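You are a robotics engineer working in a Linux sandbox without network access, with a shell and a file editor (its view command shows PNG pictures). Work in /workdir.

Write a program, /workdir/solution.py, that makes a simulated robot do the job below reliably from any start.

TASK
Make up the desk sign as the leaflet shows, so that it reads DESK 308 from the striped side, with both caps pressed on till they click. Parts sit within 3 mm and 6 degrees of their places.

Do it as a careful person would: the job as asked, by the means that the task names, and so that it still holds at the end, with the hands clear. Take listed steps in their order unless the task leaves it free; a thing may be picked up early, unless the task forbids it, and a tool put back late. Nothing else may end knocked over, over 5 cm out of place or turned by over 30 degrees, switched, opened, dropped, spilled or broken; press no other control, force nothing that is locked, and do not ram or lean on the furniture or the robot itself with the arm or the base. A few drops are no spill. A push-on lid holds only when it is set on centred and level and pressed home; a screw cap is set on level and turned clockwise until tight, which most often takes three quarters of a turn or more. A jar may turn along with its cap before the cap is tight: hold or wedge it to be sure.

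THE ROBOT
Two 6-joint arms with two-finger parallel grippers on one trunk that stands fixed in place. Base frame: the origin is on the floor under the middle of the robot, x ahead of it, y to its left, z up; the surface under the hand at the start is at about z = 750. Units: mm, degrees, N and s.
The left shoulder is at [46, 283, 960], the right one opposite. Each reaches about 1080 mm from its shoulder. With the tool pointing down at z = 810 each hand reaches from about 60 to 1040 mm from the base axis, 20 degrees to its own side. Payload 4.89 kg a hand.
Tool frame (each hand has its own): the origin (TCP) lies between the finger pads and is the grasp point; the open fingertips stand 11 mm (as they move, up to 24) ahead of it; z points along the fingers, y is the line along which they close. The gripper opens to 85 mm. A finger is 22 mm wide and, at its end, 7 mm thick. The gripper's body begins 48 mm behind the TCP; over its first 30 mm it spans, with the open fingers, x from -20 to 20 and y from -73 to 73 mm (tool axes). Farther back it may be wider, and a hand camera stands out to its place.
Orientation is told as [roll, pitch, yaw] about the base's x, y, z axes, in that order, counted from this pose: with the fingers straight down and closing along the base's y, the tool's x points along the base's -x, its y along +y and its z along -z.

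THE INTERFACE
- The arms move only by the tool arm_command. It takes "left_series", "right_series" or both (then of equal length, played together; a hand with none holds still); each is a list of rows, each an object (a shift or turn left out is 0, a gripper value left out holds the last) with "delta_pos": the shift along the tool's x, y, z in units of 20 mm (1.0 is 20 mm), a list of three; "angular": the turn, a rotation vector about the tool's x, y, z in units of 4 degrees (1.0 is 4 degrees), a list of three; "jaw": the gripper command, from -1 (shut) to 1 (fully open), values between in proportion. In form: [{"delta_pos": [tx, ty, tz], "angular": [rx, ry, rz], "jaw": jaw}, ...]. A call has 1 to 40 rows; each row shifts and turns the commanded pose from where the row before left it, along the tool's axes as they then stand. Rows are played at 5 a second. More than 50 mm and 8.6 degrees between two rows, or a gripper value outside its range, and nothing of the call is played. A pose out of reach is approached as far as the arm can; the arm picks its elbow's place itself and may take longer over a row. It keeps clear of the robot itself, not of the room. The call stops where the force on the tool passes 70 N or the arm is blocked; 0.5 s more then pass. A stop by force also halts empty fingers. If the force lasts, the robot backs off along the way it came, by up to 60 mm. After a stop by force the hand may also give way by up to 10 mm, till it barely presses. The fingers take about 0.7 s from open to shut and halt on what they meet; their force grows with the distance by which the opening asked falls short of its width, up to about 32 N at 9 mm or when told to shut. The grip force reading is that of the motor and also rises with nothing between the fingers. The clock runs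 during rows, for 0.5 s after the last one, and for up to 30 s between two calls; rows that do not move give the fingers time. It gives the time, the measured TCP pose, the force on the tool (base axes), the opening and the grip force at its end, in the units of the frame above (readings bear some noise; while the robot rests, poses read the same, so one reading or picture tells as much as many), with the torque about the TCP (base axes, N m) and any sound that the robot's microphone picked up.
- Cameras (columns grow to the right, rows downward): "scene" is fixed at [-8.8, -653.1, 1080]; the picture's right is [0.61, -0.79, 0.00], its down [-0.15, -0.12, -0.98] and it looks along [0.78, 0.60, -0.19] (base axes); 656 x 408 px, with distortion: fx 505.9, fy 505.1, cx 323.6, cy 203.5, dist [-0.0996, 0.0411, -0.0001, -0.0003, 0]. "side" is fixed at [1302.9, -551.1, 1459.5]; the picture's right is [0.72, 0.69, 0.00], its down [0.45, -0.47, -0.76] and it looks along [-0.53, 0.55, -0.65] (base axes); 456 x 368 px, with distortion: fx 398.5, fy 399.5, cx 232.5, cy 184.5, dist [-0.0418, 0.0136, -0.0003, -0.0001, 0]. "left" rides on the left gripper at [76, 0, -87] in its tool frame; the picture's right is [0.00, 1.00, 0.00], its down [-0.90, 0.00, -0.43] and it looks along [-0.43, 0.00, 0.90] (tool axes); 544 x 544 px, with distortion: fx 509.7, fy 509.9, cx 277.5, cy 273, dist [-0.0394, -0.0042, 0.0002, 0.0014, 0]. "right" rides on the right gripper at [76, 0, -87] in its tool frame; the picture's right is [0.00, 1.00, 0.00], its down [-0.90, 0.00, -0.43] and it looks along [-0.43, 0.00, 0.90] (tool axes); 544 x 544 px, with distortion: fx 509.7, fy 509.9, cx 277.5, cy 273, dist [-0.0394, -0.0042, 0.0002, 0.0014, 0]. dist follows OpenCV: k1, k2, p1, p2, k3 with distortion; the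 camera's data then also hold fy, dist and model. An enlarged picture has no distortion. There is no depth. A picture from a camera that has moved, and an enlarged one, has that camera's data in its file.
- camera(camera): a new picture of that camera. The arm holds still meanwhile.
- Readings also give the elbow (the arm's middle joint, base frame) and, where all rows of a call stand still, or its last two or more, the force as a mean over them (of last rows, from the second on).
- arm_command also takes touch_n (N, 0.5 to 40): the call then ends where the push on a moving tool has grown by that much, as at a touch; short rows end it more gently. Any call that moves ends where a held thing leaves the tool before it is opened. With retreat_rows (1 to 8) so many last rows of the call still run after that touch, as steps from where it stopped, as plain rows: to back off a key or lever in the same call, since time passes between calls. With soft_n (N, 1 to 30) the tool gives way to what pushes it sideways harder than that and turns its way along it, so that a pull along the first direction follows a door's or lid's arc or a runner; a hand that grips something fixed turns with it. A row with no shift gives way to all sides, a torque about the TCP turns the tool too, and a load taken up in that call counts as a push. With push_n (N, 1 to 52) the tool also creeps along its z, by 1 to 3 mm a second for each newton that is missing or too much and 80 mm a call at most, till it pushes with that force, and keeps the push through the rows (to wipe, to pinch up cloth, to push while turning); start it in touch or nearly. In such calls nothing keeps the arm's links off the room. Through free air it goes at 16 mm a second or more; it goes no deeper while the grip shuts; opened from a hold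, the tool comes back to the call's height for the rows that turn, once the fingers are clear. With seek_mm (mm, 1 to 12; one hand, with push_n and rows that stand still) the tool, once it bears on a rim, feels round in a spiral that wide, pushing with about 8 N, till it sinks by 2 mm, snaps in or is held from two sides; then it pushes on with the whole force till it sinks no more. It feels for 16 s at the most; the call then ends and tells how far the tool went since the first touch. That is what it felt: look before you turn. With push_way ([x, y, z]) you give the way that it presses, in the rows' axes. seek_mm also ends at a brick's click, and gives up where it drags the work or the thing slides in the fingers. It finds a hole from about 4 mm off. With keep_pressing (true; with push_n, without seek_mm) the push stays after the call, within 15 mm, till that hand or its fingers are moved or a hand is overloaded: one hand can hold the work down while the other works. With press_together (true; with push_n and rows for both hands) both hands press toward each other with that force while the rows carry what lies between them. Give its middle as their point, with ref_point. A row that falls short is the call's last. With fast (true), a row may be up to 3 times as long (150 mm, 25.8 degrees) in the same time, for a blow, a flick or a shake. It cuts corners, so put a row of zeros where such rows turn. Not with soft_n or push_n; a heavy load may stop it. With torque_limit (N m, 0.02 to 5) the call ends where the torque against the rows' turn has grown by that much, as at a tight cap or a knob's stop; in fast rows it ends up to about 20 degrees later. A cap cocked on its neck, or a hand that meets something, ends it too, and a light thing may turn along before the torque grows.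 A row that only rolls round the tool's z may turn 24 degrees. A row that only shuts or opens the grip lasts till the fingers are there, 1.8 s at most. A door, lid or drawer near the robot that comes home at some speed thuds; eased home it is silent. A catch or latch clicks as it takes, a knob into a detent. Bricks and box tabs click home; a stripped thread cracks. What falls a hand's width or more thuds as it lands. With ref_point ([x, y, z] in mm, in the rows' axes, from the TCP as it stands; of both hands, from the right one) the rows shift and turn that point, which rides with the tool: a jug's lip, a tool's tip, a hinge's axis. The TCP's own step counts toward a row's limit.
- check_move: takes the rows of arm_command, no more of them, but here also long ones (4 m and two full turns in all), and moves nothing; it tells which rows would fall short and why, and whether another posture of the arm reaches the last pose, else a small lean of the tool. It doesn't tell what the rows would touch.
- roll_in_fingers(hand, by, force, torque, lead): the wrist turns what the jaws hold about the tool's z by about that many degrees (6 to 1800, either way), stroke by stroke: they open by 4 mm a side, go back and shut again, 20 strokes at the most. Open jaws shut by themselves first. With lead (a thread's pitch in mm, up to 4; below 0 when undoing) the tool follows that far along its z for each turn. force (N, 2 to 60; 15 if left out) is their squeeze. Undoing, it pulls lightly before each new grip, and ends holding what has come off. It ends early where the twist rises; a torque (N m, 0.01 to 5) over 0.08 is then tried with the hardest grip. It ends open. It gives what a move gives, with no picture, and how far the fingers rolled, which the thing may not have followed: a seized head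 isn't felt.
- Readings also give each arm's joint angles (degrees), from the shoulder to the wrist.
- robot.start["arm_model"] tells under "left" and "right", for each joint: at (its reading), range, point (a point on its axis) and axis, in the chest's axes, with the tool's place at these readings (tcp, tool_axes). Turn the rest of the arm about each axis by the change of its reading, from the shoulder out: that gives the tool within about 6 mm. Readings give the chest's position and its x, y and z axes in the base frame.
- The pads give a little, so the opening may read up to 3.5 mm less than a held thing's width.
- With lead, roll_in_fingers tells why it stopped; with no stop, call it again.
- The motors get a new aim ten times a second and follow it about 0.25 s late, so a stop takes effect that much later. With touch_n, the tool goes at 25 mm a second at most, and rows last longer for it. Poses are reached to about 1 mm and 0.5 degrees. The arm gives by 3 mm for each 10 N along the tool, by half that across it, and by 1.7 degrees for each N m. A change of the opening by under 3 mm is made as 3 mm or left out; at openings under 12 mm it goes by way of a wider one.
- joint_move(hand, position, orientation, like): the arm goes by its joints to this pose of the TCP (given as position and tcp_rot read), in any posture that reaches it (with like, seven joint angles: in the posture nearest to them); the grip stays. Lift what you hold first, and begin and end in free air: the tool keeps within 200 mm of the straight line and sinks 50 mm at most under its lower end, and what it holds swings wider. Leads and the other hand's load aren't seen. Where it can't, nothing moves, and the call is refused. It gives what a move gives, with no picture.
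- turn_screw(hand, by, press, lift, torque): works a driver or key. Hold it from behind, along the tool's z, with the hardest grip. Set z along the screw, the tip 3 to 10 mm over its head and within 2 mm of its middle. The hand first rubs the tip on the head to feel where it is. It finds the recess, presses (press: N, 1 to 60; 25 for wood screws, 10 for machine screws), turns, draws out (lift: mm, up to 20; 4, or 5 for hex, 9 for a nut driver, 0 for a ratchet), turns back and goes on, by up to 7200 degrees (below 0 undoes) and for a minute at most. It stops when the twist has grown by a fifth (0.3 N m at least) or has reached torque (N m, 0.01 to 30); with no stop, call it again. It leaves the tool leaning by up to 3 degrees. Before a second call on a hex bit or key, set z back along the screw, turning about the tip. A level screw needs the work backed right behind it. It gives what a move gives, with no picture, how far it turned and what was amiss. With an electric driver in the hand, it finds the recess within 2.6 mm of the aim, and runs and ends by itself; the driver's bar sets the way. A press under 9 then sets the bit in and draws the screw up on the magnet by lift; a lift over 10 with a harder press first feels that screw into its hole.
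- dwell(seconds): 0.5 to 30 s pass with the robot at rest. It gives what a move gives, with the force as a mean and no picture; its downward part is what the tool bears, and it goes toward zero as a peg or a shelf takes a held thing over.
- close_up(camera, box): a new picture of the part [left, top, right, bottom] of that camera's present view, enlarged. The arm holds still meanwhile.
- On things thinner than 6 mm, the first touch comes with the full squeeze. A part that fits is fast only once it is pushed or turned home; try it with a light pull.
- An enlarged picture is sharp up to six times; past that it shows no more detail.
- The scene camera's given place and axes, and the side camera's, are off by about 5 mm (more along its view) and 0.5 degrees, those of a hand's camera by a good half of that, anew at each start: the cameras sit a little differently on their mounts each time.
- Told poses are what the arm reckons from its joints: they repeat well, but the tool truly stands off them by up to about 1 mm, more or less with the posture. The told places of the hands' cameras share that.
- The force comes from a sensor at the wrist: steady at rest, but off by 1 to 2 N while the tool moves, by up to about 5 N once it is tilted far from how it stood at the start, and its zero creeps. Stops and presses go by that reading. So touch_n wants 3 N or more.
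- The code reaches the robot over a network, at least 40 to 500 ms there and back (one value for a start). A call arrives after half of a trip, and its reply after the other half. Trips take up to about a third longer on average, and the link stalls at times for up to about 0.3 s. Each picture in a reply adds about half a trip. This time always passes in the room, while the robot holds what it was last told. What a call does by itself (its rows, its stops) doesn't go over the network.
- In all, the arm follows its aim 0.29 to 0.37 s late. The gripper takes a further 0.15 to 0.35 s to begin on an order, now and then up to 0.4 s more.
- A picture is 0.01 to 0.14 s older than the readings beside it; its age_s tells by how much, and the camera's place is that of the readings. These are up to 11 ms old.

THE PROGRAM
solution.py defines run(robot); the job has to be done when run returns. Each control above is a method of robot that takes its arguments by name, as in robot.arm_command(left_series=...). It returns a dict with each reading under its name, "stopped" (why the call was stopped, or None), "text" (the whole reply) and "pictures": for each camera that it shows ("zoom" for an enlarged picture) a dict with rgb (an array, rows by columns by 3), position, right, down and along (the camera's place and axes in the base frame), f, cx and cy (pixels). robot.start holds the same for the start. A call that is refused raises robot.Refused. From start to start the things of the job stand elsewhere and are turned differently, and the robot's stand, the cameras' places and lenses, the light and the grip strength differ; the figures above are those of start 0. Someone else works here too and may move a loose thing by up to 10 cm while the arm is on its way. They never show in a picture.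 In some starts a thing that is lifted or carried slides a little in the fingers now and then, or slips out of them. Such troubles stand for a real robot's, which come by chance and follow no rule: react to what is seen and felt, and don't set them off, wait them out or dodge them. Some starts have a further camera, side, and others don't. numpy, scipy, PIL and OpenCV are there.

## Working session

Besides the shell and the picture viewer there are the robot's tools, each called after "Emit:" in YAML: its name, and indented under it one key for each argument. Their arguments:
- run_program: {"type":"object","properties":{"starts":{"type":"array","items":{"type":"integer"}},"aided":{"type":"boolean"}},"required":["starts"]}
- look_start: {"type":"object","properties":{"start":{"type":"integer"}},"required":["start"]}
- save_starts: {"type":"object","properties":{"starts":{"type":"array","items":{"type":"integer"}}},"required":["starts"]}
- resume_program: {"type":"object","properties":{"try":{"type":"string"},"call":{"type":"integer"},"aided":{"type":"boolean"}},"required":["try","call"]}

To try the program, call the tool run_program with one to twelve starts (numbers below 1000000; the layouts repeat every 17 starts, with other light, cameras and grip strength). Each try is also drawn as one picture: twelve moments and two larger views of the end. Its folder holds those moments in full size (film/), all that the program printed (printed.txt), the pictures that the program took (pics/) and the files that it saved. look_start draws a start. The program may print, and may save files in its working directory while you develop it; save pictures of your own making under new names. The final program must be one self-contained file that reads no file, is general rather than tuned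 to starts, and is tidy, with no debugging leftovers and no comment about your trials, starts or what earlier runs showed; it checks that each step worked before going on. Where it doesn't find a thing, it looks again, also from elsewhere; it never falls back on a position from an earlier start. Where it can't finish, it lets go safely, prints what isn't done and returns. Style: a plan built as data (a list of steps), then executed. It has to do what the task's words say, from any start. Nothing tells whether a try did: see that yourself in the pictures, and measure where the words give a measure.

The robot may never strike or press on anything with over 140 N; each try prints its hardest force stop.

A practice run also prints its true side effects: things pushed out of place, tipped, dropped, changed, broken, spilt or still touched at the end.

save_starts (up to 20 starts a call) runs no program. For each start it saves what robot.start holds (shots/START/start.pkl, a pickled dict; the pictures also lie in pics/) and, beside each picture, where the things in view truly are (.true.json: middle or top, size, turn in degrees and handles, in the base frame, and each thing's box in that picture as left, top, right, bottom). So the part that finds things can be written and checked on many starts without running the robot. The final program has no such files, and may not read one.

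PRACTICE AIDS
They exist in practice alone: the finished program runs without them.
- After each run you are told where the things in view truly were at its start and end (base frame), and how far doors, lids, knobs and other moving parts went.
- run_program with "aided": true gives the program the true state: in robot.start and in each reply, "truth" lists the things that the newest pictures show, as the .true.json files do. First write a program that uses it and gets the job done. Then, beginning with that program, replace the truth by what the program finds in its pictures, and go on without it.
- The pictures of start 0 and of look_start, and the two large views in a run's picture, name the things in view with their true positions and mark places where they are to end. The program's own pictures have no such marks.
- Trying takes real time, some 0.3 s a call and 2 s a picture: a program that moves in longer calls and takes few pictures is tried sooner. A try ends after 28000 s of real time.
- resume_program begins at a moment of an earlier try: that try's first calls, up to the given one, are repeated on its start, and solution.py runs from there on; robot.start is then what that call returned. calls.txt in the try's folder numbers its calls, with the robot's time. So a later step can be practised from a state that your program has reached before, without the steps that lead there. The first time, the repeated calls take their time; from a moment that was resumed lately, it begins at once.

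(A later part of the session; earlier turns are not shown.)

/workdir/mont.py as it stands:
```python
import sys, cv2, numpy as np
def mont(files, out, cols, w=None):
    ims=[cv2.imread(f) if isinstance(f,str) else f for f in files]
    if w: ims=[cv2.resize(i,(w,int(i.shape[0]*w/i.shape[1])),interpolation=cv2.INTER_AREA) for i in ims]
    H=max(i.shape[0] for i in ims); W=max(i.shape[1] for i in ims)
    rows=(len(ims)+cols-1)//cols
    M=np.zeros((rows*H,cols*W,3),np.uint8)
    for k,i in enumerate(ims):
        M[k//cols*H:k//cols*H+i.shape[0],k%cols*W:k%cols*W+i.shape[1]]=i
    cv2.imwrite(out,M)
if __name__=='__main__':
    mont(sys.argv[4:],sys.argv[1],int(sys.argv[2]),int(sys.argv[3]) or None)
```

```bash
cd /workdir; cat src/4_motion.py src/5_planning.py
```

```text
# ---------------------------------------------------------------------------------------------------
# The arms
# ---------------------------------------------------------------------------------------------------

# slack: how much farther the arm could stretch; twist: the last joint; links: points along wrist and forearm.
Posture = namedtuple('Posture', 'slack twist links')


class Arm:
    """The kinematics of one arm, elbow up, from the robot's own model of it."""

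    def __init__(self, model, chest):
        points, axes = np.array(model['point']), np.array(model['axis'])
        side = axes[1] * np.sign(axes[1][1])
        flat = points - np.outer(points @ side, side)
        self.base = points[0] + chest
        self.offset = (points[6] - points[0]) @ side
        self.upper, self.fore = norm(flat[3] - flat[1]), norm(flat[4] - flat[3])
        self.knuckle = abs((points[6] - points[4]) @ axes[5])
        self.tool = abs((model['tcp'] - points[5]) @ axes[6])

    def wrist_axes(self, position, pointing):
        """The wrist's middle, the normal of the arm's plane and the direction of the last link but one."""
        wrist = position - self.tool * pointing
        out = (wrist - self.base)[:2]
        heading = np.arctan2(out[1], out[0]) - np.arcsin(np.clip(self.offset / norm(out), -1, 1))
        side = np.array([-np.sin(heading), np.cos(heading), 0])
        return wrist, side, unit(np.cross(pointing, side))

    def posture(self, pose):
        wrist, side, link = self.wrist_axes(pose[:3, 3], pose[:3, 2])
        bend = wrist - self.knuckle * link
        end = bend - self.offset * side
        span = norm(end - self.base)
        opening = np.arccos(np.clip((self.upper ** 2 + span ** 2 - self.fore ** 2) / (2 * self.upper * span), -1, 1))
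        way = (end - self.base) / span
        elbow = self.base + self.upper * (np.cos(opening) * way + np.sin(opening) * np.cross(way, side))
        twist = np.degrees(np.arctan2(link @ pose[:3, 1], -link @ pose[:3, 0]))
        links = np.vstack([np.linspace(wrist, bend, 3), np.linspace(bend, end, 4), np.linspace(end, elbow, 8)])
        return Posture(self.upper + self.fore - span, twist, links)

    def reaches(self, pose, slack=4.0):
        posture = self.posture(pose)
        return posture.slack >= slack and abs(posture.twist) <= 170

    def raised(self, pose, height):
        """The pose lifted to a height, and drawn in toward the shoulder as far as the reach needs."""
        pose = shifted(pose, max(0, height - pose[2, 3]) * Z)
        inward = unit((self.base - pose[:3, 3]) * (1, 1, 0))
        for _ in range(80):
            if self.posture(pose).slack >= 3:
                break
            pose = shifted(pose, 4 * inward)
        return pose

    def sweep(self, start, end, pace):
        """Poses, one to a row, from start to end, with the last joint kept within its range."""
        twists = self.posture(start).twist, self.posture(end).twist

        def between(share):
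            mix = start + share * (end - start)
            pointing = unit(mix[:3, 2])
            link = self.wrist_axes(mix[:3, 3], pointing)[2]
            straight = frame(mix[:3, 3], np.array([-link, np.cross(link, pointing), pointing]).T)
            return straight @ frame(turn=(twists[0] + share * (twists[1] - twists[0])) * Z)

        probes = [between(share) for share in np.linspace(0, 1, 7)]
        turn = 6 * max(norm(turn_of(inverse(a) @ b)) for a, b in zip(probes, probes[1:]))
        count = int(np.ceil(max(norm(end[:3, 3] - start[:3, 3]) / pace, turn / 7.5) - 0.01))
        return [between((row + 1) / count) for row in range(count)]


@functools.lru_cache(maxsize=None)
def hand_points(opening):
    """Points over the hand, and the room that each of them needs."""
    boxes = gripper_boxes(opening) + [CAMERA_BOX]
    groups = [surface(solid, 5 if index < 2 else 8 if index < 6 else 16) for index, solid in enumerate(boxes)]
    room = [np.full(len(group), 0.8 if index < 2 else 2 if index < 8 else 5) for index, group in enumerate(groups)]
    return np.vstack(groups), np.concatenate(room)


class Hand:
    """One arm with its gripper and camera. load is the thing it holds, with its pose in the tool's axes."""

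    LINK_RADIUS = 55

    def __init__(self, robot, side):
        self.robot, self.side = robot, side
        self.arm = Arm(robot.start['arm_model'][side], np.array(robot.start['chest position']))
        self.rest = frame((330, 1.15 * self.arm.base[1], DESK + 380), 180 * Y)
        self.mount = np.eye(4)
        self.calibrated = False
        self.camera_offsets = []
        self.load = None
        self.sounds = ''
        self.read(robot.start)
        self.aim = self.pose

    def read(self, reply):
        turn = Rotation.from_euler('xyz', reply[f'{self.side}_tcp_rot'], degrees=True).as_matrix()
        self.pose = frame(reply[f'{self.side}_position'], turn @ np.diag([-1.0, 1.0, -1.0]))
        self.opening = reply[f'{self.side}_gripper_width']
        self.sounds += ' ' + str(reply.get('heard') or '')

    def clicked(self):
        return 'snap' in self.sounds or 'click' in self.sounds

    def held_pose(self):
        return self.pose @ self.load.pose

    def command(self, rows, **options):
        """Plays rows; tells whether they were stopped."""
        reply = self.robot.arm_command(**{f'{self.side}_series': rows}, **options)
        self.read(reply)
        if reply['stopped']:
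            self.aim = self.pose
        if self.load and self.opening < 2:
            label, self.load = self.load.label, None
            raise Trouble(f'the {label} slipped out of the fingers')
        return bool(reply['stopped'])

    def follow(self, path, settle=0, **options):
        """Goes through poses, one to a row; tells whether the hand was stopped on the way."""
        rows = []
        for pose in path:
            step = inverse(self.aim) @ pose
            rows.append({'delta_pos': (step[:3, 3] / 20).tolist(), 'angular': (turn_of(step) / 4).tolist()})
            self.aim = pose
        rows += [{}] * settle
        return any(self.command(rows[first:first + 40], **options) for first in range(0, len(rows), 40))

    def feel(self, goal, force=6, pace=5):
        """Moves in a straight line till it touches something; tells whether it did."""
        return self.follow(self.arm.sweep(self.aim, goal, pace), touch_n=force)

    def glide(self, path):
        """Follows a path through free air to its end."""
        if not path:
            return
        if self.follow(path, settle=1):
            self.follow([], settle=4)
            raise Trouble(f'the {self.side} arm was stopped on its way')
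        if norm(self.pose[:3, 3] - path[-1][:3, 3]) > 2.5:
            self.aim = self.pose
            if norm(self.pose[:3, 3] - path[-1][:3, 3]) > 8:
                raise Trouble(f'the {self.side} arm fell short')
            self.follow(path[-1:], settle=1)

    def move(self, goal, pace=10):
        self.glide(self.arm.sweep(self.aim, goal, pace))

    def clearance(self, pose, opening, boxes, cargo=()):
        """The least room, beyond what is needed, between hand, arm and cargo and the boxes or the desk."""
        points, room = hand_points(round(opening))
        links = self.arm.posture(pose).links
        points = np.vstack([apply(pose, np.vstack([points, *cargo])), links])
        room = np.r_[room, np.zeros(len(points) - len(room) - len(links)), np.full(len(links), self.LINK_RADIUS)]
        return (np.minimum(distances(points, boxes), points[:, 2] - DESK) - room).min()

    def cargo(self):
        """Points over the load, as it is held and as it would hang after sliding down in the fingers."""
        if not self.load:
            return []
        points = apply(self.load.pose, surface(self.load.shape.boxes[0], 10))
        return [points, points - self.pose[2, :3] * min(35, 2 * self.load.shape.half[2])]

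    def travel(self, goal, boxes):
        """Goes to a pose by the lowest way that keeps well clear of the boxes."""
        start, cargo = self.aim, self.cargo()
        ends = [(pose, self.clearance(pose, self.opening, boxes, cargo)) for pose in (start, goal)]
        over = frame((600, self.arm.base[1] / 2, 0), 180 * Y)

        def margin(pose):
            wanted = min(min(room, 20) - 1 + 0.3 * (norm(pose[:2, 3] - end[:2, 3]) + norm(turn_of(inverse(end) @ pose)))
                         for end, room in ends)
            return self.clearance(pose, self.opening, boxes, cargo) - min(wanted, 25)

        ways = []
        for detour, height in itertools.product(([], [over]), (130, 170, 220, 290)):
            knots = [start] + [self.arm.raised(pose, DESK + height) for pose in [start] + detour + [goal]] + [goal]
            path = [pose for a, b in zip(knots, knots[1:]) for pose in self.arm.sweep(a, b, 25 if cargo else 35)]
            ways.append((min(map(margin, path), default=0), path))
            if ways[-1][0] >= 0:
                break
        least, path = max(ways, key=lambda way: way[0])
        if least < -15:
            raise Trouble(f'the {self.side} arm has no clear way')
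        self.glide(path)

    def align(self, goal, points, hop):
        """Brings points of the tool over their places at a goal. Tiny moves are coarse, so it hops there anew."""
        drifts = [np.zeros(6)]
        for attempt in range(10):
            if norm((apply(self.pose, points) - apply(goal, points))[:, :2]).max() < 0.3 + 0.04 * attempt:
                return
            drift = inverse(self.aim) @ self.pose
            drifts.append(np.r_[drift[:3, 3], turn_of(drift)])
            aim = nudged(goal, -np.mean(drifts, axis=0))
            self.follow([shifted(aim, hop), aim], settle=1)

    def open(self, opening):
        if self.load or abs(opening - self.opening) > 3:
            self.load = None
            self.command([{'jaw': opening / 42.5 - 1}])

    def shut(self):
        self.command([{'jaw': -1}])

    def look(self, points=None):
        """Takes a picture: of all that the camera sees, or enlarged round some points."""
        sample = self.robot.start['pictures'][self.side]
        size = np.array(sample['rgb'].shape[1::-1])
        low, high = 0 * size, size
        if points is not None:
            seen = apply(inverse(self.pose @ CAMERA @ self.mount), points)
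            pixels = np.clip(seen[:, :2] / np.maximum(seen[:, 2:], 1) * sample['f'] + (sample['cx'], sample['cy']), 0, size)
            side = np.clip(np.ptp(pixels, axis=0).max() + 60, 130, size.min())
            low = np.clip((pixels.min(axis=0) + pixels.max(axis=0) - side) / 2, 0, size - side)
            high = low + side
        reply = self.robot.close_up(camera=self.side, box=[int(value) for value in (*low, *high)])
        view = View(reply['pictures']['zoom'], self.mount, placed(gripper_boxes(self.opening), self.pose))
        self.camera_offsets.append(inverse(view.told) @ self.pose)
        self.pose = view.told @ np.mean(self.camera_offsets, axis=0)
        return view

    def viewpoint(self, target, heading, tilt, distance, boxes):
        """(How far off, the tool's pose) for the nearest thing to a look along heading, tilt from plumb."""
        camera = frame(target, heading * Z) @ frame(turn=(180 - tilt) * Y) @ frame(turn=90 * Z) @ frame(-distance * Z)
        ideal = camera @ inverse(CAMERA)
        hinge = unit(np.cross(Z, self.arm.base - target))
        options = itertools.product(range(0, 90, 6), (0, 15, -15, 30, -30, 60, -60, 90, -90))
        for lean, swing in sorted(options, key=lambda option: option[0] + 0.6 * abs(option[1])):
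            pose = turned(turned(ideal, swing * Z, target), lean * hinge, target)
            if pose[2, 2] < -0.55 and self.arm.reaches(pose, 12) and self.clearance(pose, 85, boxes, self.cargo()) > 25:
                return lean + 0.6 * abs(swing), pose
        return np.inf, None
# ---------------------------------------------------------------------------------------------------
# Choosing a hand and a grip
# ---------------------------------------------------------------------------------------------------

# start, end: the part's poses; grip: the tool's pose in the part's axes; opening: the jaws' before they shut.
Move = namedtuple('Move', 'hand start end grip opening')

STAND_OFF = 55
RELEASE = 12


def alike(shape, pose):
    """The poses that come to the same for a part."""
    if shape is CAP and abs(pose[2, 2]) < 0.9:
        return [pose]
    return [pose @ frame(turn=angle * Z) for angle in range(0, 360, {CAP: 30, RAIL: 180}.get(shape, 360))]


def grip_width(shape, grip):
    return 2 * shape.half @ np.abs(grip[:3, 1])


def place_pads(shape, axes, poses, boxes):
    """The grip with these tool axes whose pads cover the part best and touch nothing else at any of its poses."""
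    half = np.abs(axes.T) @ shape.half
    tips = np.array(list(itertools.product(np.arange(-12, 13, 2.0), [0], np.arange(-half[2], 11, 0.5))))
    extent = (0, 0, 6.5) if shape is CAP else np.minimum(shape.half - 0.5, 30) * (np.abs(axes[:, 1]) < 0.5)
    patch = np.array(list(itertools.product(*(np.linspace(-each, each, 13 if each else 1) for each in extent)))) @ axes
    weights = np.exp(-(norm(patch) / 16) ** 2)
    inside = np.minimum(11 - np.abs(patch[:, 0] - tips[:, :1]), 3 * (tips[:, 2:] - patch[:, 2]))
    cover = np.sqrt(np.maximum(inside, 0) / 11) @ weights / weights.sum() - 0.001 * np.abs(tips[:, 0])
    outline = [(0, 0)] + [(side * 11, -back) for side in (-1, 1) for back in (0, 12, 24)] + [(-15, -37), (15, -37)]
    rim = np.array([(x, side * (half[1] + out), z) for x, z in outline for side in (-1, 1) for out in (0, 12)])
    points = (tips[:, None] + rim).reshape(-1, 3) @ axes.T
    for pose in poses:
        there = apply(pose, points)
        room = np.minimum(distances(there, near(boxes, pose[:3, 3], 70)) - 0.5, there[:, 2] - DESK)
        cover[room.reshape(len(tips), -1).min(axis=1) < 1.4] = 0
    if cover.max() < (0.1 if shape is CAP else 0.02):
        return None
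    return frame(axes @ (tips[cover.argmax()] - fingertip(2 * half[1]) * Z), axes)


def workable(hand, pose, width, opening, boxes):
    """Whether a hand can get to a pose and away from it, both with open jaws and with the part in them."""
    stages = [(pose, opening), (pose, width), (shifted(pose, 15 * Z), width), (shifted(pose, 40 * Z), width),
              (pose @ frame(-0.4 * STAND_OFF * Z), opening), (pose @ frame(-STAND_OFF * Z), opening)]
    return all(hand.arm.reaches(stage) and hand.clearance(stage, jaws, boxes) > 0 for stage, jaws in stages)


def strain(hand, pose):
    """How awkward a tool pose is: leaning, stretched or wound up."""
    posture = hand.arm.posture(pose)
    if pose[2, 2] > -0.45 or posture.slack < 0 or abs(posture.twist) > 168 or posture.links[:, 2].min() < DESK + 70:
        return np.inf
    return np.degrees(np.arccos(min(-pose[2, 2], 1))) + 0.4 * max(0, 25 - posture.slack) + 0.02 * abs(posture.twist)


def plan_move(hands, thing, ends, boxes):
    """The least awkward way to bring a thing to one of the poses in one grip; None if there is none."""
    shape, options = thing.shape, []
    starts = alike(shape, thing.pose) if shape is CAP else [thing.pose]
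    for hand, closing, angle in itertools.product(hands, (Y, -Y, X, -X, Z, -Z), range(0, 360, 5)):
        level = [end for end in ends if abs(end[2, :3] @ closing) < 0.1 and (closing[1] or end[2, 3] < DESK + 43)]
        if not level or shape.half @ np.abs(closing) > 35 or (shape is CAP and not closing[1]):
            continue
        across = np.roll(closing, 1)
        axes = frame(turn=angle * closing)[:3, :3] @ np.array([across, closing, np.cross(across, closing)]).T
        rough = frame(-16 * axes[:, 2], axes)
        picks, places = ([(strain(hand, pose @ rough), pose) for pose in poses if pose[2, :3] @ axes[:, 2] < -0.45]
                         for poses in (starts, level))
        options += [(a + b + 0.02 * max(a, b) ** 1.5, hand, start, end, axes)
                    for (a, start), (b, end) in itertools.product(picks, places) if a + b < np.inf]
    for _, hand, start, end, axes in sorted(options, key=lambda option: option[0])[:400]:
        grip = place_pads(shape, axes, (start, end), boxes)
        if grip is None:
            continue
        width = grip_width(shape, grip)
        if workable(hand, end @ grip, width, width + RELEASE, boxes):
            for opening in (width + 24, width + 9):
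                if workable(hand, start @ grip, width, opening, boxes):
                    return Move(hand, start, end, grip, opening)
    return None


def free_places(shape, free, boxes, beside):
    """A few places on the bare desk with room round them, within reach of both hands and not far from a point."""
    cells, free = GRID[::8, ::8].reshape(-1, 3), free[::8, ::8].ravel()
    room = np.minimum(free, distances(cells, boxes)) - shape.half.max()
    merit = np.minimum(room, 80) - 0.15 * norm(cells - (680, 0, DESK)) - 0.05 * norm(cells - beside)
    merit[room < 10] = -np.inf
    for _ in range(4):
        if merit.max() > -np.inf:
            yield cells[merit.argmax()]
            merit[norm(cells - cells[merit.argmax()]) < 100] = -np.inf


def desk_poses(shape, up, place):
    """The part resting at a place with one of its axes up, at various headings."""
    across = np.roll(up, 1)
    axes = np.array([across, np.cross(up, across), up])
    return [frame(place + shape.half @ np.abs(up) * Z, heading * Z) @ frame(turn=axes) for heading in range(0, 360, 30)]


def upward(pose):
    """The part's axis that points most nearly up."""
    return max((X, Y, Z, -X, -Y, -Z), key=lambda axis: pose[2, :3] @ axis)


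def plan_halt(hands, thing, free, boxes):
    """A move to a free place that leaves a thing upright, else a quarter turn from upright, else as it lies."""
    places = list(free_places(thing.shape, free, boxes, thing.position))
    for up, place in itertools.product((Z, X, -X, upward(thing.pose)), places):
        move = plan_move(hands, thing, desk_poses(thing.shape, up, place), boxes)
        if move:
            return move
    return None
```

```bash
cd /workdir; cat src/6_job.py; cat dev/harness.py dev/lib.py
```

```text
# ---------------------------------------------------------------------------------------------------
# The job
# ---------------------------------------------------------------------------------------------------

# Where each hand looks the desk over from: x, y to its own side, height above the desk, pitch ahead.
LOOKOUTS = ((770, 130, 350, 0), (770, 410, 350, 0), (600, 410, 370, 30),
            (520, 410, 430, 0), (520, 130, 430, 0), (600, 130, 370, 30))

# Shifts along and across the stand that are tried in turn where a part does not go in.
PROBES = ((0, 0), (1.3, 0), (-1.3, 0), (0, 1.3), (0, -1.3), (2.6, 0), (-2.6, 0),
          (1.3, 1.3), (-1.3, -1.3), (1.3, -1.3), (-1.3, 1.3))

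TRIES = 3


class Job:
    """What is known of the desk, and the actions on it. One hand works while the other rests."""

    def __init__(self, robot):
        self.hands = [Hand(robot, 'left'), Hand(robot, 'right')]
        self.stand = None
        self.things = []
        self.spots = []
        self.seated = []
        self.clicked = []
        self.free = None
        self.surveys = 0
        self.stale = True

    def seat(self, step):
        return self.stand.pose @ frame(step.seat)

    def sign(self):
        return [self.stand] + [Thing(shape_of(step.part), self.seat(step)) for step in self.seated] if self.stand else []

    def obstacles(self, but=None):
        return ROOM + solids(thing for thing in self.sign() + self.things if thing is not but)

    def undone(self):
        return [step for step in PLAN if step not in (self.clicked if step.clicks else self.seated)]

    def park(self, hands):
        for hand in hands:
            if norm(hand.pose[:3, 3] - hand.rest[:3, 3]) > 20:
                hand.travel(hand.rest, self.obstacles())

    def go(self, hand, pose):
        self.park(other for other in self.hands if other is not hand)
        hand.travel(pose, self.obstacles())

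    # ----- Looking -----

    def circle(self, hands, thing, angles, distance):
        """Views of a thing at several (heading, tilt), by the hand that gets there best."""
        middle, boxes = thing.corners.mean(axis=0), self.obstacles()
        tours = [(hand, [hand.viewpoint(middle, *angle, distance, boxes) for angle in angles]) for hand in hands]
        hand, tour = min(tours, key=lambda each: sum(min(off, 150) for off, _ in each[1])
                         + 0.05 * norm(middle - each[0].arm.base))
        views = []
        for _, pose in tour:
            if pose is not None:
                self.go(hand, pose)
                if not hand.load:
                    hand.open(85)
                views.append(hand.look(thing.corners))
        return views

    def overview(self):
        """Views of the whole desk, from other places each time."""
        aside = 45 * min(self.surveys, 1) * frame(turn=137 * self.surveys * Z)[:3, 0]
        self.surveys += 1
        views = []
        for hand in self.hands:
            for x, y, height, pitch in LOOKOUTS:
                pose = frame(aside + (x, y * np.sign(hand.arm.base[1]), DESK), (180 - pitch) * Y)
                self.go(hand, hand.arm.raised(pose, DESK + height))
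                hand.open(85)
                views.append(hand.look())
        return views

    def sight_stand(self, hands, guess):
        """Looks at the stand from four sides; the first time, that also trues the camera. Gives its pose or None."""
        self.stand = Thing(STAND, guess)
        ahead = bearing(self.stand.position - hands[0].arm.base)
        angles = [(ahead + turn, tilt) for turn, tilt in ((-135, 28), (-70, 52), (-30, 26), (30, 52), (70, 26), (135, 40))]
        views = self.circle(hands, self.stand, angles[1:4] if hands[-1].calibrated else angles, 300)
        boxes = solids(self.sign()[1:] + self.things)
        fits = [fit(STAND, guess, [view], (12, 12, 8, 0, 0, 3), boxes) for view in views]
        fits = [each for each in fits if each.support > 0.55 and each.weakest > 0.45]
        if len(fits) < 3:
            return None
        for hand in hands:
            if not hand.calibrated:
                hand.calibrated = True
                return calibrate(fits, hand.mount)
        return fit(STAND, frame(np.r_[fits[0].pose[:2, 3], DESK], fits[0].pose[:3, :3]), views, (3, 3, 0, 0, 0, 1), boxes).pose

    def find_stand(self, views):
        for guess in likely_poses(STAND, views, solids(self.things))[:3]:
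            for hands in [[hand] for hand in self.hands if not hand.calibrated] or [self.hands]:
                guess = None if guess is None else self.sight_stand(hands, guess)
            if guess is not None:
                self.stand.pose = guess
                return
        raise Trouble('the stand was not found')

    def survey(self):
        """Finds everything on the desk anew."""
        views = self.overview()
        leaflet = find_leaflet(views)
        self.things = [leaflet] if leaflet else []
        self.find_stand(views)
        for find in (find_blocks, find_rail, find_spots):
            self.things += find(views, self.sign() + self.things)
        self.spots = [thing for thing in self.things if thing.label == 'spot']
        self.things = [thing for thing in self.things if thing.label != 'spot']
        self.free = free_radius(views)
        self.stale = False

    def examine(self, thing):
        """Looks at a thing from three sides to learn what it is and just how it lies."""
        heading = bearing(thing.position)
        if thing.shape in TILES and abs(thing.pose[2, 1]) < 0.7:
            heading = bearing(thing.pose[:3, 1])
        spread = 50 if thing.label else 100
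        views = self.circle(self.hands, thing, [(heading + turn, 42) for turn in (-spread, 0, spread)], 230 + thing.shape.half.max())
        return bool(views) and identify(thing, views, self.obstacles(but=thing))

    def find(self, step):
        """The part for a step, freshly examined. A tile whose print is hidden is taken if no other is left."""
        shape, seat = shape_of(step.part), self.seat(step)[:3, 3]
        named = [thing for thing in self.things if thing.label == step.part]
        blank = [thing for thing in self.things if thing.shape is shape and not thing.label]
        others = [thing for thing in self.things if thing.shape is shape and thing not in named + blank]
        named.sort(key=lambda thing: norm(thing.position - seat))
        self.spots.sort(key=lambda spot: abs(np.log(spot.shape.half[:2].max() / shape.half.max())))
        for thing in named + blank + self.spots + others:
            spot = thing in self.spots
            if spot:
                self.spots.remove(thing)
            if not self.examine(thing):
                if not spot:
                    raise Trouble(f'the {thing.label} is not where it was')
                continue
            if spot:
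                self.things.append(thing)
            if thing.shape is shape and thing.label in (step.part, ''):
                return thing
        raise Trouble(f'the {step.part} was not found')

    def sits(self, step):
        """Whether a part is seen in its place on the stand."""
        part = Thing(shape_of(step.part), self.seat(step))
        across = bearing(self.stand.pose[:3, 1] * np.sign(self.stand.pose[:3, 1] @ self.stand.position))
        views = self.circle(self.hands, self.stand, ((across - 25, 48), (across + 25, 48)), 300)
        others = solids(self.things) + solids(Thing(shape_of(each.part), self.seat(each)) for each in self.seated if each != step)
        self.track_stand(views, others + solids([part]))
        found = fit(part.shape, self.seat(step), views, (3, 3, 4, 2, 2, 1), others + solids([self.stand]))
        error = inverse(self.seat(step)) @ found.pose
        return found.support > 0.45 and norm(error[:3, 3]) < 2.5 and norm(turn_of(error)[:2]) < 5

    def track_stand(self, views, boxes):
        found = fit(STAND, self.stand.pose, views, (5, 5, 0, 0, 0, 2), boxes)
        if found.support < 0.5 or found.weakest < 0.4:
            raise Trouble('the stand is not where it was')
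        self.stand.pose = found.pose

    # ----- Handling -----

    def pick(self, move, thing):
        hand, shape, boxes = move.hand, thing.shape, self.obstacles(but=thing)
        thing.pose = move.start
        for back in (3.2 * STAND_OFF, STAND_OFF) if shape is RAIL else (STAND_OFF,):
            self.go(hand, hand.arm.raised(thing.pose @ move.grip @ frame((0.45 * (back - STAND_OFF), 0, -back)), DESK))
            hand.open(85 if back > STAND_OFF else move.opening)
            spread = level_spread(thing.pose, 4, 0 if shape is CAP else 2)
            found = fit(shape, thing.pose, [hand.look(thing.corners)], spread, boxes)
            if found.support < 0.4:
                raise Trouble(f'the {thing.label} is not where it was')
            thing.pose = found.pose
        grasp = thing.pose @ move.grip
        hand.move(grasp @ frame(-(STAND_OFF - 8) * Z))
        if hand.feel(grasp, force=7):
            hand.move(hand.aim @ frame(-STAND_OFF * Z))
            raise Trouble(f'the fingers met something on the way to the {thing.label}')
        hand.follow([], settle=1)
        before = hand.pose
        hand.shut()
        if not -3.5 < hand.opening - grip_width(shape, move.grip) < 2 or hand.opening < 2:
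            self.let_go(hand, move.opening)
            raise Trouble(f'the fingers did not close on the {thing.label}')
        held = inverse(before) @ thing.pose
        held = turned(held, np.degrees(np.cross((held @ move.grip)[:3, 1], Y)), held[:3, 3])
        hand.load = Thing(shape, shifted(held, -held[1, 3] * Y), thing.label or 'tile')
        self.things.remove(thing)
        hand.move(shifted(hand.aim, 30 * Z))

    def let_go(self, hand, opening):
        hand.open(opening)
        hand.move(hand.aim @ frame(-STAND_OFF * Z))

    def set_down(self, hand, pose):
        """Stands the load on the desk, feeling for it."""
        load, goal = hand.load, pose @ inverse(hand.load.pose)
        self.go(hand, shifted(goal, 40 * Z))
        if not hand.feel(shifted(goal, 4 * Z), force=4):
            hand.feel(shifted(goal, -3 * Z), force=3, pace=1)
        thing = Thing(load.shape, frame(np.r_[hand.held_pose()[:2, 3], pose[2, 3]], pose[:3, :3]), load.label.replace('tile', ''))
        self.let_go(hand, hand.opening + RELEASE)
        self.things.append(thing)

    def insert(self, hand, step, end):
        """Lowers the load into its place, trying a little to the side where it lands on a rim."""
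        within = inverse(self.stand.pose) @ end @ inverse(hand.load.pose)
        along = (self.stand.pose @ within @ CAMERA)[:3, 2]
        _, lookout = hand.viewpoint(apply(self.stand.pose, (0, -50, 20)), bearing(along),
                                    max(25, np.degrees(np.arccos(-along[2]))), 300, self.obstacles())
        if lookout is None:
            raise Trouble('the stand cannot be seen')
        self.go(hand, lookout)
        view = hand.look()
        fit(hand.load.shape, hand.held_pose(), [view], (0, 1, 3, 0, 1, 1) if step.part == 'rail' else (2, 1, 0, 0, 0, 1))
        self.track_stand([view], solids(self.sign()[1:] + self.things) + placed(solids([hand.load]), hand.pose))
        goal = self.stand.pose @ within
        half = hand.load.shape.half
        feet = apply(hand.load.pose, [(-half[0], 0, -half[2]), (half[0], 0, -half[2])])
        self.go(hand, hand.arm.raised(goal, goal[2, 3] + step.depth + 30))
        view = hand.look()
        fit(hand.load.shape, hand.held_pose(), [view], (0, 1, 3, 0, 1, 1) if step.part == 'rail' else (2, 1, 0, 0, 0, 1))
        fit(STAND, self.stand.pose, [view], (2, 2, 0, 0, 0, 1), solids(self.sign()[1:] + self.things) + placed(solids([hand.load]), hand.pose))
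        for probe in PROBES:
            aim = shifted(goal, self.stand.pose[:3, :2] @ probe)
            above = shifted(aim, (step.depth + 3) * Z)
            if not hand.feel(above):
                hand.align(above, feet, 5 * above[:3, 1] + 3 * Z)
                hand.feel(shifted(aim, -4 * Z), force=8, pace=1.5)
            if hand.pose[2, 3] - goal[2, 3] < 2.5:
                self.let_go(hand, hand.opening + RELEASE)
                return
            hand.move(shifted(hand.aim, max(5, above[2, 3] + 3 - hand.aim[2, 3]) * Z))
        raise Trouble(f'the {step.part} does not go in')

    def press(self, step):
        """Presses a cap with the shut fingertips, harder each time, till it clicks."""
        top = apply(self.seat(step), CAP.half[2] * Z)
        boxes = self.obstacles()
        options = []
        for hand, lean, heading in itertools.product(self.hands, range(0, 45, 3), (0, 180)):
            axes = frame(turn=bearing(top - hand.arm.base) * Z) @ frame(turn=(180 - lean) * Y) @ frame(turn=heading * Z)
            pose = shifted(axes, top + 14 * Z) @ frame(-fingertip(0) * Z)
            if hand.arm.reaches(pose, 8) and hand.clearance(pose, 0, boxes) > 0:
                options.append((strain(hand, pose), hand, pose))
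        if not options:
            raise Trouble('the cap is out of reach')
        _, hand, above = min(options, key=lambda option: option[0])
        self.go(hand, shifted(above, 15 * Z))
        hand.shut()
        hand.sounds = ''
        hand.feel(shifted(above, -18 * Z), force=5, pace=2.5)
        for force in (15, 30, 42, 52, 52):
            if not hand.clicked():
                hand.command([{}] * 8, push_n=force, push_way=(-hand.pose[2, :3]).tolist())
        hand.aim = hand.pose
        hand.move(shifted(above, 15 * Z))
        if not hand.clicked():
            raise Trouble('the cap did not click')
        self.clicked.append(step)

    def advance(self, step):
        """Does the next thing that a step needs."""
        if step in self.seated:
            self.press(step)
            return
        thing = self.find(step)
        boxes = self.obstacles(but=thing)
        move = plan_move(self.hands, thing, alike(thing.shape, self.seat(step)), boxes) if thing.label else None
        if move:
            self.pick(move, thing)
            move.hand.sounds = ''
            self.insert(move.hand, step, move.end)
            clicked = move.hand.clicked()
            self.seated.append(step)
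            if not self.sits(step):
                self.seated.remove(step)
                raise Trouble(f'the {step.part} is not in its place')
            if clicked:
                self.clicked.append(step)
            return
        move = plan_halt(self.hands, thing, self.free, boxes)
        if not move:
            raise Trouble(f'the {step.part} cannot be gripped where it is')
        self.pick(move, thing)
        self.set_down(move.hand, move.end)

    def unload(self):
        """Puts whatever a hand still holds on a free place of the desk."""
        for hand in self.hands:
            if hand.load:
                shape, boxes = hand.load.shape, self.obstacles()
                poses = [pose for place in free_places(shape, self.free, boxes, hand.pose[:3, 3])
                         for pose in desk_poses(shape, upward(hand.held_pose()), place)]
                self.set_down(hand, min(poses, key=lambda pose: strain(hand, pose @ inverse(hand.load.pose))))

    def work(self):
        tries = dict.fromkeys(PLAN, 0)
        while self.undone() and tries[self.undone()[0]] < TRIES:
            step = self.undone()[0]
            tries[step] += 1
            try:
                if self.stale:
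                    self.unload()
                    self.survey()
                self.advance(step)
            except Trouble as trouble:
                print(f'{step.name}: {trouble}')
                self.stale = True
        self.unload()
        self.park(self.hands)


def run(robot):
    job = Job(robot)
    job.work()
    print('Not done: ' + ', '.join(step.name for step in job.undone()) if job.undone() else 'The sign is made up.')
# ---- dev harness (not part of the final program) ----
import warnings; warnings.filterwarnings('ignore',message='Gimbal')
import sys, time, pickle, traceback, os
np.set_printoptions(suppress=True, precision=1, linewidth=200)
_LOG=open('log.txt','w',buffering=1)
def log(*a): print(*a,file=_LOG)
def ps(p): return f"{p[:3,3].round(1)}{Rotation.from_matrix(p[:3,:3]).as_euler('ZYX',degrees=True).round(1)}"
_S=dict(n=0,truth={},job=None,views=[],clock=0,notes=[])
def note(*a):
    log('NOTE',*a); _S['notes'].append(f"{_S['clock']:.0f}s "+' '.join(map(str,a)))
class Proxy:
    def __init__(s,r): s.r=r; s.start=r.start; s.Refused=r.Refused
    def tr(s,r):
        T=r.get('truth') or []
        for t in T:
            k=(tuple(t['centre']),t.get('yaw'),t.get('tilt'))
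            old=_S['truth'].setdefault(t['name'],[])
            if k not in old[-2:]:
                old.append(k); log('      TRUE',t['name'],*k)
    def arm_command(s,**k):
        _S['n']+=1
        r=s.r.arm_command(**k); side='left' if 'left_series' in k else 'right'; rows=k[side+'_series']; _S['clock']=r['clock']
        o={a:b for a,b in k.items() if 'series' not in a and a!='push_way'}
        log(f"    #{_S['n']} t{r['clock']} {side[0]} n{len(rows)}",o or '',rows[0].get('jaw',''),r[side+'_position'],r[side+'_tcp_rot'],'F',r[side+'_wrist_force'],'w',r[side+'_gripper_width'],r[side+'_grip_force'],(r['stopped'] or '')[:70],r.get('heard') or '')
        if r.get('heard') and r['heard']!='snap': note('heard',r['heard'])
        s.tr(r); return r
    def close_up(s,**k):
        _S['n']+=1
        r=s.r.close_up(**k); _S['pic']=r['pictures']['zoom']; s.tr(r); return r
    def __getattr__(s,n): return getattr(s.r,n)
_look=Hand.look
def look(self,*a,**k):
    v=_look(self,*a,**k); v.n=_S['n']; log(f"    #{v.n} PIC {self.side} f{v.focal:.0f}")
    _S['views'].append(dict(n=v.n,side=self.side,pic={a:b for a,b in _S['pic'].items() if a!='rgb'},pose=self.pose,opening=self.opening,load=None if not self.load else (self.load.label,self.load.pose)))
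    return v
Hand.look=look
_names={STAND:'STAND',RAIL:'RAIL',CAP:'CAP',WORD_TILE:'WORD',DIGIT_TILE:'DIGIT'}
_fit=fit; _S['fits']=[]
def fit(shape,pose,views,spread,boxes=()):
    f=_fit(shape,pose,views,spread,boxes); d=inverse(pose)@f.pose
    log(f"   fit{len(_S['fits'])}",_names.get(shape,'BLOCK'),[v.n for v in views][:4],ps(f.pose),'d',d[:3,3],turn_of(d),f'sup {f.support:.2f} {f.weakest:.2f} n',sum(len(t.points) for t in f.traces))
    _S['fits'].append((_names.get(shape,'BLOCK'),pose,[v.n for v in views],spread,[tuple(b) for b in boxes]))
    return f
def _show(a):
    if isinstance(a,Thing): return f'<{_names.get(a.shape,"")} {a.label} {ps(a.pose)}>'
    if isinstance(a,Step): return a.name
    if isinstance(a,Hand): return a.side
    if isinstance(a,Move): return f'move({a.hand.side} grip {ps(a.grip)} to {ps(a.end)})'
    if isinstance(a,np.ndarray) and a.shape==(4,4): return ps(a)
    if isinstance(a,(bool,np.bool_,float,int)): return str(a)
    return ''
def _wrap(name):
    f=getattr(Job,name)
    def g(self,*a,**k):
        _S['job']=self; log('>>',name,*map(_show,a)); t=time.process_time()
        try: r=f(self,*a,**k)
        except Trouble as e:
            if not hasattr(e,'seen'): e.seen=1; note('TROUBLE in',name,e)
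            raise
        log('<<',name,_show(r),*(map(_show,a) if name=='examine' else ()),f'cpu {time.process_time()-t:.1f}')
        if name=='survey':
            for t in self.things: log('   thing',_show(t),t.shape.half)
            for h in self.hands: log('   mount',h.mount[:3,3],turn_of(h.mount))
        if name=='set_down': note('set_down')
        return r
    setattr(Job,name,g)
for _n in ('survey','examine','pick','insert','sits','press','set_down','advance','unload','regauge','inspect','lower'):
    if hasattr(Job,_n): _wrap(_n)
_run=run
def run(robot):
    try: _run(Proxy(robot))
    except Exception: note('CRASH',traceback.format_exc())
    j=_S['job']
    pickle.dump(dict(views=_S['views'],fits=_S['fits'],mounts={h.side:h.mount for h in j.hands}),open('dump.pkl','wb'))
    open('notes.txt','w').write('\n'.join(_S['notes']+[f"END {_S['clock']}s undone {len(j.undone())}"])+'\n')
import glob,json,pickle,sys,os
sys.path.insert(0,'/workdir')
from mont import mont
for f in sorted(glob.glob('/workdir/src/[0-9]*.py')): exec(compile(open(f).read(),f,'exec'),globals())
np.set_printoptions(suppress=True,precision=2,linewidth=200)
def loadpic(path):
    j=json.load(open(path[:-4]+'.json')); j['rgb']=cv2.imread(path)[...,::-1]; return j
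def draw(view,fits):
    im=np.ascontiguousarray(view.rgb[...,::-1]).astype(np.uint8)
    for f in fits:
        for t in f.traces:
            if t.view is view:
                for a,h in zip(view.project(apply(f.pose,t.points)),t.hits(f.pose)): cv2.circle(im,tuple(int(round(c*16)) for c in a),14,(0,255,0) if h else (0,0,255),-1,cv2.LINE_AA,4)
    return im
def ps(p): return f"{p[:3,3].round(2)} {Rotation.from_matrix(p[:3,:3]).as_euler('ZYX',degrees=True).round(2)}"
def load_survey(s):
    d=pickle.load(open(sorted(glob.glob(f'/workdir/runs/*_start{s}/survey.pkl'))[-1],'rb'))
    M={'left':np.eye(4),'right':np.eye(4)}; T={}
    vs=[]
    for v in d['views']:
        w=View(v['pic'],M[v['side']],placed(gripper_boxes(v['opening']),v['pose'])); w.side=v['side']; vs.append(w)
        for t in (v['truth'] or [])+d['truth']: T[(t['name'],tuple(t['centre']))]=t
    return vs,M,list(T.values())
NAMES={'word tile':'DESK','number three tile':'3','number zero tile':'0','number eight tile':'8','number five tile':'5','number six tile':'6','top rail':'rail','post cap':'cap'}
def truth_things(T):
    th=[]
    for t in T:
        P=frame(t['centre'],t['yaw']*Z)
        if t['name'] in NAMES: th.append(Thing(shape_of(NAMES[t['name']]),shifted(P,-.25*Z*(t['name']=='post cap')),NAMES[t['name']]))
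        if t['name']=='sign stand': th.append(Thing(STAND,shifted(P,-45*Z),'stand'))
        if t['name']=='word tile': th.append(Thing(list(BLOCK_SLOTS)[0],shifted(P,-34*Z),'block'))
        if t['name']=='number zero tile': th.append(Thing(list(BLOCK_SLOTS)[1],P@frame((-55,0,-34)),'block'))
    return th
def fake_hands(s=0):
    class R: pass
    r=R(); r.start=pickle.load(open(f'/workdir/shots/{s}/start.pkl','rb'))
    return [Hand(r,'left'),Hand(r,'right')]
def lean(p): return round(np.degrees(np.arccos(min(1,-p[2,2]))))
SH={'STAND':STAND,'RAIL':RAIL,'CAP':CAP,'WORD':WORD_TILE,'DIGIT':DIGIT_TILE}
class Run:
    def __init__(s,name):
        s.dir=sorted(glob.glob(f'/workdir/runs/*{name}'))[-1]; s.d=pickle.load(open(s.dir+'/dump.pkl','rb'))
        fs=sorted(glob.glob(s.dir+'/pics/*zoom.png'),key=lambda f:int(os.path.basename(f).split('_')[0])); s.meta={v['n']:(v,f) for v,f in zip(s.d['views'],fs)}; s.M=s.d['mounts']
    def view(s,n):
        v,f=s.meta[n]; w=View({**v['pic'],'rgb':cv2.imread(f)[...,::-1]},s.M[v['side']],placed(gripper_boxes(v['opening']),v['pose'])); w.n=n; w.side=v['side']; w.tool=v['pose']; w.load=v['load']; return w
    def args(s,i):
        n,p,vs,sp,b=s.d['fits'][i]; return SH[n],p,[s.view(k) for k in vs],sp,[Box(*x) for x in b]
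```

```bash
cd /workdir; cat runs/017_start18/notes.txt; grep -n '' runs/017_start18/log.txt | sed -n '/>> insert the 3/,/TROUBLE/p' | cut -c1-190 | head -90
```

```text
258s TROUBLE in insert the 3 does not go in
271s set_down
398s TROUBLE in advance the 3 was not found
556s TROUBLE in advance the 3 was not found
END 560.0s undone 6
```

View /workdir/start0/pics/000_scene.png

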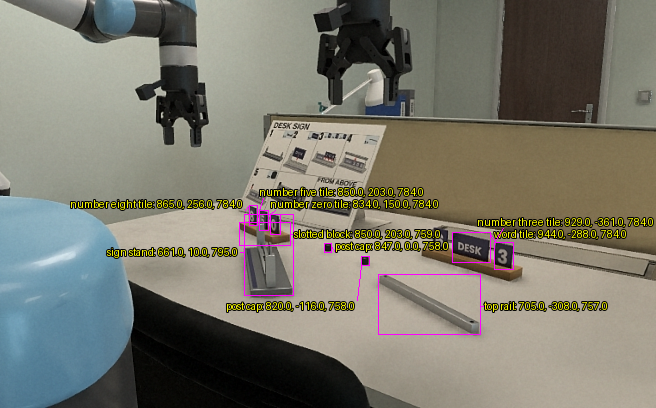

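```bash
cd /workdir; grep -n '>> insert\|TROUBLE' runs/017_start18/log.txt | cut -c1-150; awk '/>> pick/{c++} c==2' runs/017_start18/log.txt | head -90 | cut -c1-190
```

```text
132:>> insert right the DESK tile in its slot [ 504.8 -236.3  793.9][-67.8   0.    0. ]
186:>> insert right the 3 tile in its slot [ 528.6 -294.7  793.9][-67.8   0.    0. ]
295:NOTE TROUBLE in insert the 3 does not go in
438:NOTE TROUBLE in advance the 3 was not found
606:NOTE TROUBLE in advance the 3 was not found
>> pick move(right grip [-0.   0.  13.4][180.   0. 180.] to [ 528.6 -294.7  793.9][-67.8   0.    0. ]) <DIGIT 3 [ 873.6 -483.9  784. ][-103.7    0.     0. ]>
    #87 t169.7 r n21   [873.7, -484.6, 851.6] [-0.1, 0.1, -103.8] F [0.0, 0.0, 0.3] w 84.6 0.1  
    #88 t171.7 r n1  -0.3176470588235294 [873.7, -484.5, 851.7] [-0.1, 0.1, -103.8] F [0.0, -0.3, 0.3] w 29.2 0.1  
    #89 PIC right f1189
   fit33 DIGIT [89] [ 873.6 -484.2  784. ][-104.7    0.     0. ] d [0.3 0.1 0. ] [-0.  0. -1.] sup 0.96 0.87 n 56
    #90 t173.0 r n2   [873.6, -484.3, 844.3] [-0.1, 0.1, -104.8] F [-0.1, -0.9, 1.3] w 29.2 0.0  
    #91 t175.8 r n10 {'touch_n': 7}  [873.7, -484.7, 797.0] [-0.1, 0.1, -104.8] F [0.2, -0.1, 0.0] w 29.2 0.1  
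    #92 t176.8 r n1   [873.7, -484.7, 797.1] [-0.1, 0.1, -104.8] F [0.0, -0.1, 0.2] w 29.2 0.1  
    #93 t178.4 r n1  -1 [873.7, -484.7, 797.1] [-0.1, 0.1, -104.8] F [0.2, -0.1, 0.2] w 4.7 24.9  
      TRUE number three tile (874.0, -484.0, 784.0) -105.0 0
      TRUE slotted block (892.0, -411.0, 759.0) -104.0 0
    #94 t179.9 r n4   [873.8, -484.2, 827.2] [-0.1, 0.1, -104.8] F [-0.3, -1.1, -0.6] w 4.7 25.5  
      TRUE number three tile (874.0, -484.0, 814.0) -105.0 0
<< pick  cpu 0.1
>> insert right the 3 tile in its slot [ 528.6 -294.7  793.9][-67.8   0.    0. ]
    #95 t185.6 r n24   [462.0, -259.2, 954.1] [-0.1, 0.2, -68.3] F [0.3, -0.7, -0.4] w 4.7 25.7  
      TRUE number three tile (462.0, -259.0, 941.0) -68.0 0
      TRUE number three tile (462.0, -259.0, 942.0) -68.0 0
    #96 PIC right f496
   fit34 DIGIT [96] [ 462.1 -259.5  941. ][-69.2   0.1  -0.1] d [0.8 0.1 0. ] [-0.  -0.  -0.9] sup 0.95 0.85 n 21
   fit35 STAND [96] [ 526.7 -290.3  749.9][-67.8   0.    0. ] d [-0.1 -0.1  0. ] [0. 0. 0.] sup 0.86 0.71 n 311
    #97 t188.1 r n8   [529.3, -294.2, 848.0] [-0.1, -0.1, -68.3] F [-0.2, -0.4, 0.2] w 4.7 25.3  
      TRUE number three tile (530.0, -294.0, 835.0) -68.0 0
      TRUE number three tile (530.0, -294.0, 836.0) -68.0 0
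    #98 PIC right f496
   fit36 DIGIT [98] [ 529.7 -294.7  835. ][-68.8  -0.2  -0.1] d [0.8 0.2 0. ] [-0.  -0.  -0.5] sup 0.65 0.24 n 20
   fit37 STAND [98] [ 526.8 -290.3  749.9][-67.8   0.    0. ] d [0.  0.1 0. ] [0.  0.  0.1] sup 0.85 0.78 n 89
    #99 t190.3 r n6 {'touch_n': 6}  [529.5, -294.4, 821.1] [-0.1, -0.1, -68.3] F [0.0, -0.5, 0.4] w 4.7 25.4  
      TRUE number three tile (530.0, -294.0, 808.0) -68.0 0
    #100 t191.7 r n3   [528.9, -294.9, 821.6] [-0.1, -0.1, -67.8] F [-0.3, 0.0, -0.6] w 4.7 24.8  
      TRUE number three tile (529.0, -295.0, 809.0) -68.0 0
    #101 t193.7 r n12 {'touch_n': 8}  [528.9, -295.0, 816.1] [-0.2, -0.1, -67.8] F [-0.6, -0.5, 0.4] w 4.7 25.6 stopped in row 7 (right hand): the force on the tool changed by as muc 
      TRUE number three tile (529.0, -295.0, 803.0) -68.0 0
    #102 t194.8 r n2   [528.9, -294.9, 824.1] [-0.1, -0.1, -67.8] F [-0.2, -0.3, -0.7] w 4.7 25.2  
      TRUE number three tile (529.0, -295.0, 812.0) -68.0 0
    #103 t195.8 r n1 {'touch_n': 6}  [528.9, -296.4, 821.6] [0.3, 0.2, -67.7] F [-0.5, -0.2, 0.0] w 4.7 25.1  
      TRUE number three tile (529.0, -296.0, 809.0) -68.0 0
    #104 t197.8 r n12 {'touch_n': 8}  [528.7, -295.6, 816.6] [0.3, 0.2, -67.8] F [0.5, 0.4, 1.0] w 4.7 25.3 stopped in row 7 (right hand): the force on the tool changed by as muc 
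      TRUE number three tile (529.0, -295.0, 804.0) -68.0 0
    #105 t198.9 r n2   [529.6, -296.2, 824.0] [0.3, 0.2, -67.8] F [0.0, -0.3, 0.0] w 4.7 25.5  
      TRUE number three tile (530.0, -296.0, 811.0) -68.0 0
    #106 t199.9 r n1 {'touch_n': 6}  [528.8, -294.2, 821.8] [-0.1, -0.1, -67.8] F [0.0, -0.3, -0.3] w 4.7 25.4  
      TRUE number three tile (529.0, -294.0, 809.0) -68.0 0
    #107 t201.3 r n3   [528.9, -293.9, 820.9] [-0.1, -0.1, -67.8] F [0.0, -0.5, -0.6] w 4.7 24.9  
      TRUE number three tile (529.0, -294.0, 808.0) -68.0 0
    #108 t202.6 r n3   [528.0, -294.2, 821.1] [-0.1, -0.1, -67.8] F [0.1, -0.7, -0.5] w 4.7 25.1  
      TRUE number three tile (528.0, -294.0, 808.0) -68.0 0
    #109 t204.0 r n3   [528.1, -294.1, 821.0] [-0.3, 0.4, -67.8] F [0.8, -0.3, -0.1] w 4.7 25.5  
    #110 t206.0 r n12 {'touch_n': 8}  [528.9, -294.5, 816.3] [-0.4, 0.3, -67.8] F [-1.0, -1.1, -0.1] w 4.7 25.4 stopped in row 7 (right hand): the force on the tool changed by as muc 
      TRUE number three tile (529.0, -294.0, 804.0) -68.0 1
    #111 t207.2 r n2   [528.3, -294.3, 824.1] [-0.3, 0.4, -67.8] F [-0.4, 0.1, -0.5] w 4.7 25.7  
      TRUE number three tile (529.0, -294.0, 811.0) -68.0 0
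    #112 t208.1 r n1 {'touch_n': 6}  [528.4, -294.3, 821.1] [0.3, 0.2, -68.3] F [-0.3, -0.3, -0.2] w 4.7 25.2  
      TRUE number three tile (529.0, -294.0, 808.0) -68.0 0
    #113 t209.5 r n3   [529.9, -294.1, 821.2] [0.3, 0.2, -67.8] F [0.2, -0.4, -0.4] w 4.7 25.6  
      TRUE number three tile (530.0, -294.0, 809.0) -68.0 0
    #114 t210.9 r n3   [529.7, -295.0, 821.2] [-0.1, -0.1, -67.8] F [-0.6, 0.3, 0.1] w 4.7 25.2  
      TRUE number three tile (530.0, -295.0, 809.0) -68.0 0
    #115 t212.3 r n3   [530.2, -294.5, 821.3] [-0.1, -0.1, -67.8] F [-0.7, -0.4, 0.6] w 4.7 25.0  
    #116 t214.2 r n12 {'touch_n': 8}  [530.1, -294.3, 817.7] [-0.1, -0.1, -67.8] F [-0.3, -1.2, 0.5] w 4.7 25.3 stopped in row 7 (right hand): the force on the tool changed by as muc 
      TRUE number three tile (531.0, -294.0, 805.0) -68.0 0
    #117 t215.4 r n2   [529.8, -294.2, 823.9] [-0.1, -0.1, -67.8] F [0.3, -0.2, -0.1] w 4.7 25.2  
      TRUE number three tile (530.0, -294.0, 811.0) -68.0 0
    #118 t216.3 r n1 {'touch_n': 6}  [527.1, -295.7, 820.4] [0.3, 0.2, -67.8] F [0.4, 0.1, 0.2] w 4.7 25.5  
      TRUE number three tile (527.0, -296.0, 808.0) -68.0 0
    #119 t218.3 r n12 {'touch_n': 8}  [527.8, -295.3, 816.1] [0.4, 0.2, -67.7] F [0.7, 0.4, -0.2] w 4.7 25.0 stopped in row 7 (right hand): the force on the tool changed by as muc 
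      TRUE number three tile (528.0, -295.0, 803.0) -68.0 0
    #120 t219.5 r n2   [527.3, -295.8, 824.4] [0.3, 0.2, -67.8] F [-0.3, 0.3, -0.6] w 4.7 25.5  
      TRUE number three tile (528.0, -296.0, 812.0) -68.0 0
    #121 t220.5 r n1 {'touch_n': 6}  [529.3, -297.5, 821.1] [-0.1, -0.1, -68.3] F [-0.1, 0.0, -0.1] w 4.7 25.0  
      TRUE number three tile (530.0, -297.0, 808.0) -68.0 0
    #122 t221.9 r n3   [529.4, -297.6, 821.0] [-0.1, -0.1, -67.8] F [0.4, 0.1, 0.3] w 4.7 25.7  
    #123 t223.2 r n3   [529.4, -297.6, 821.5] [-0.1, -0.1, -67.8] F [0.9, -1.2, -0.6] w 4.7 25.4  
      TRUE number three tile (530.0, -297.0, 809.0) -68.0 0
    #124 t224.6 r n3   [529.2, -297.5, 821.2] [-0.1, -0.1, -67.8] F [0.1, -0.8, 0.0] w 4.7 25.7  
      TRUE number three tile (529.0, -297.0, 809.0) -68.0 0
    #125 t226.0 r n3   [529.5, -297.6, 821.5] [0.0, 0.3, -67.8] F [-0.7, -0.4, -0.4] w 4.7 25.8  
      TRUE number three tile (530.0, -298.0, 809.0) -68.0 0
    #126 t227.9 r n12 {'touch_n': 8}  [529.9, -297.6, 817.8] [0.0, 0.3, -67.8] F [-0.3, 0.5, 0.7] w 4.7 25.2 stopped in row 7 (right hand): the force on the tool changed by as muc 
      TRUE number three tile (530.0, -297.0, 805.0) -68.0 0
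    #127 t229.0 r n2   [529.6, -297.5, 823.8] [0.0, 0.3, -67.8] F [-1.0, 0.2, -0.8] w 4.7 25.1  
      TRUE number three tile (530.0, -297.0, 811.0) -68.0 0
    #128 t230.2 r n2 {'touch_n': 6}  [527.4, -292.9, 821.0] [0.0, 0.3, -67.8] F [-0.3, -0.8, 0.1] w 4.7 25.1  
      TRUE number three tile (528.0, -293.0, 808.0) -68.0 0
    #129 t231.6 r n3   [527.0, -292.6, 820.5] [0.2, -0.1, -68.3] F [0.1, 0.7, 0.8] w 4.7 25.3  
      TRUE number three tile (527.0, -293.0, 808.0) -68.0 0
    #130 t232.9 r n3   [527.7, -292.5, 820.8] [-0.2, 0.0, -68.0] F [0.7, 0.4, 0.6] w 4.7 25.4  
    #131 t234.9 r n13 {'touch_n': 8}  [527.9, -292.5, 817.4] [-0.2, 0.0, -68.0] F [0.1, -0.4, 0.6] w 4.7 25.1 stopped in row 7 (right hand): the force on the tool changed by as muc 
      TRUE number three tile (528.0, -292.0, 805.0) -68.0 0
    #132 t236.1 r n2   [527.7, -292.6, 824.0] [-0.2, 0.0, -68.0] F [-0.2, 0.1, 0.0] w 4.7 25.5  
```

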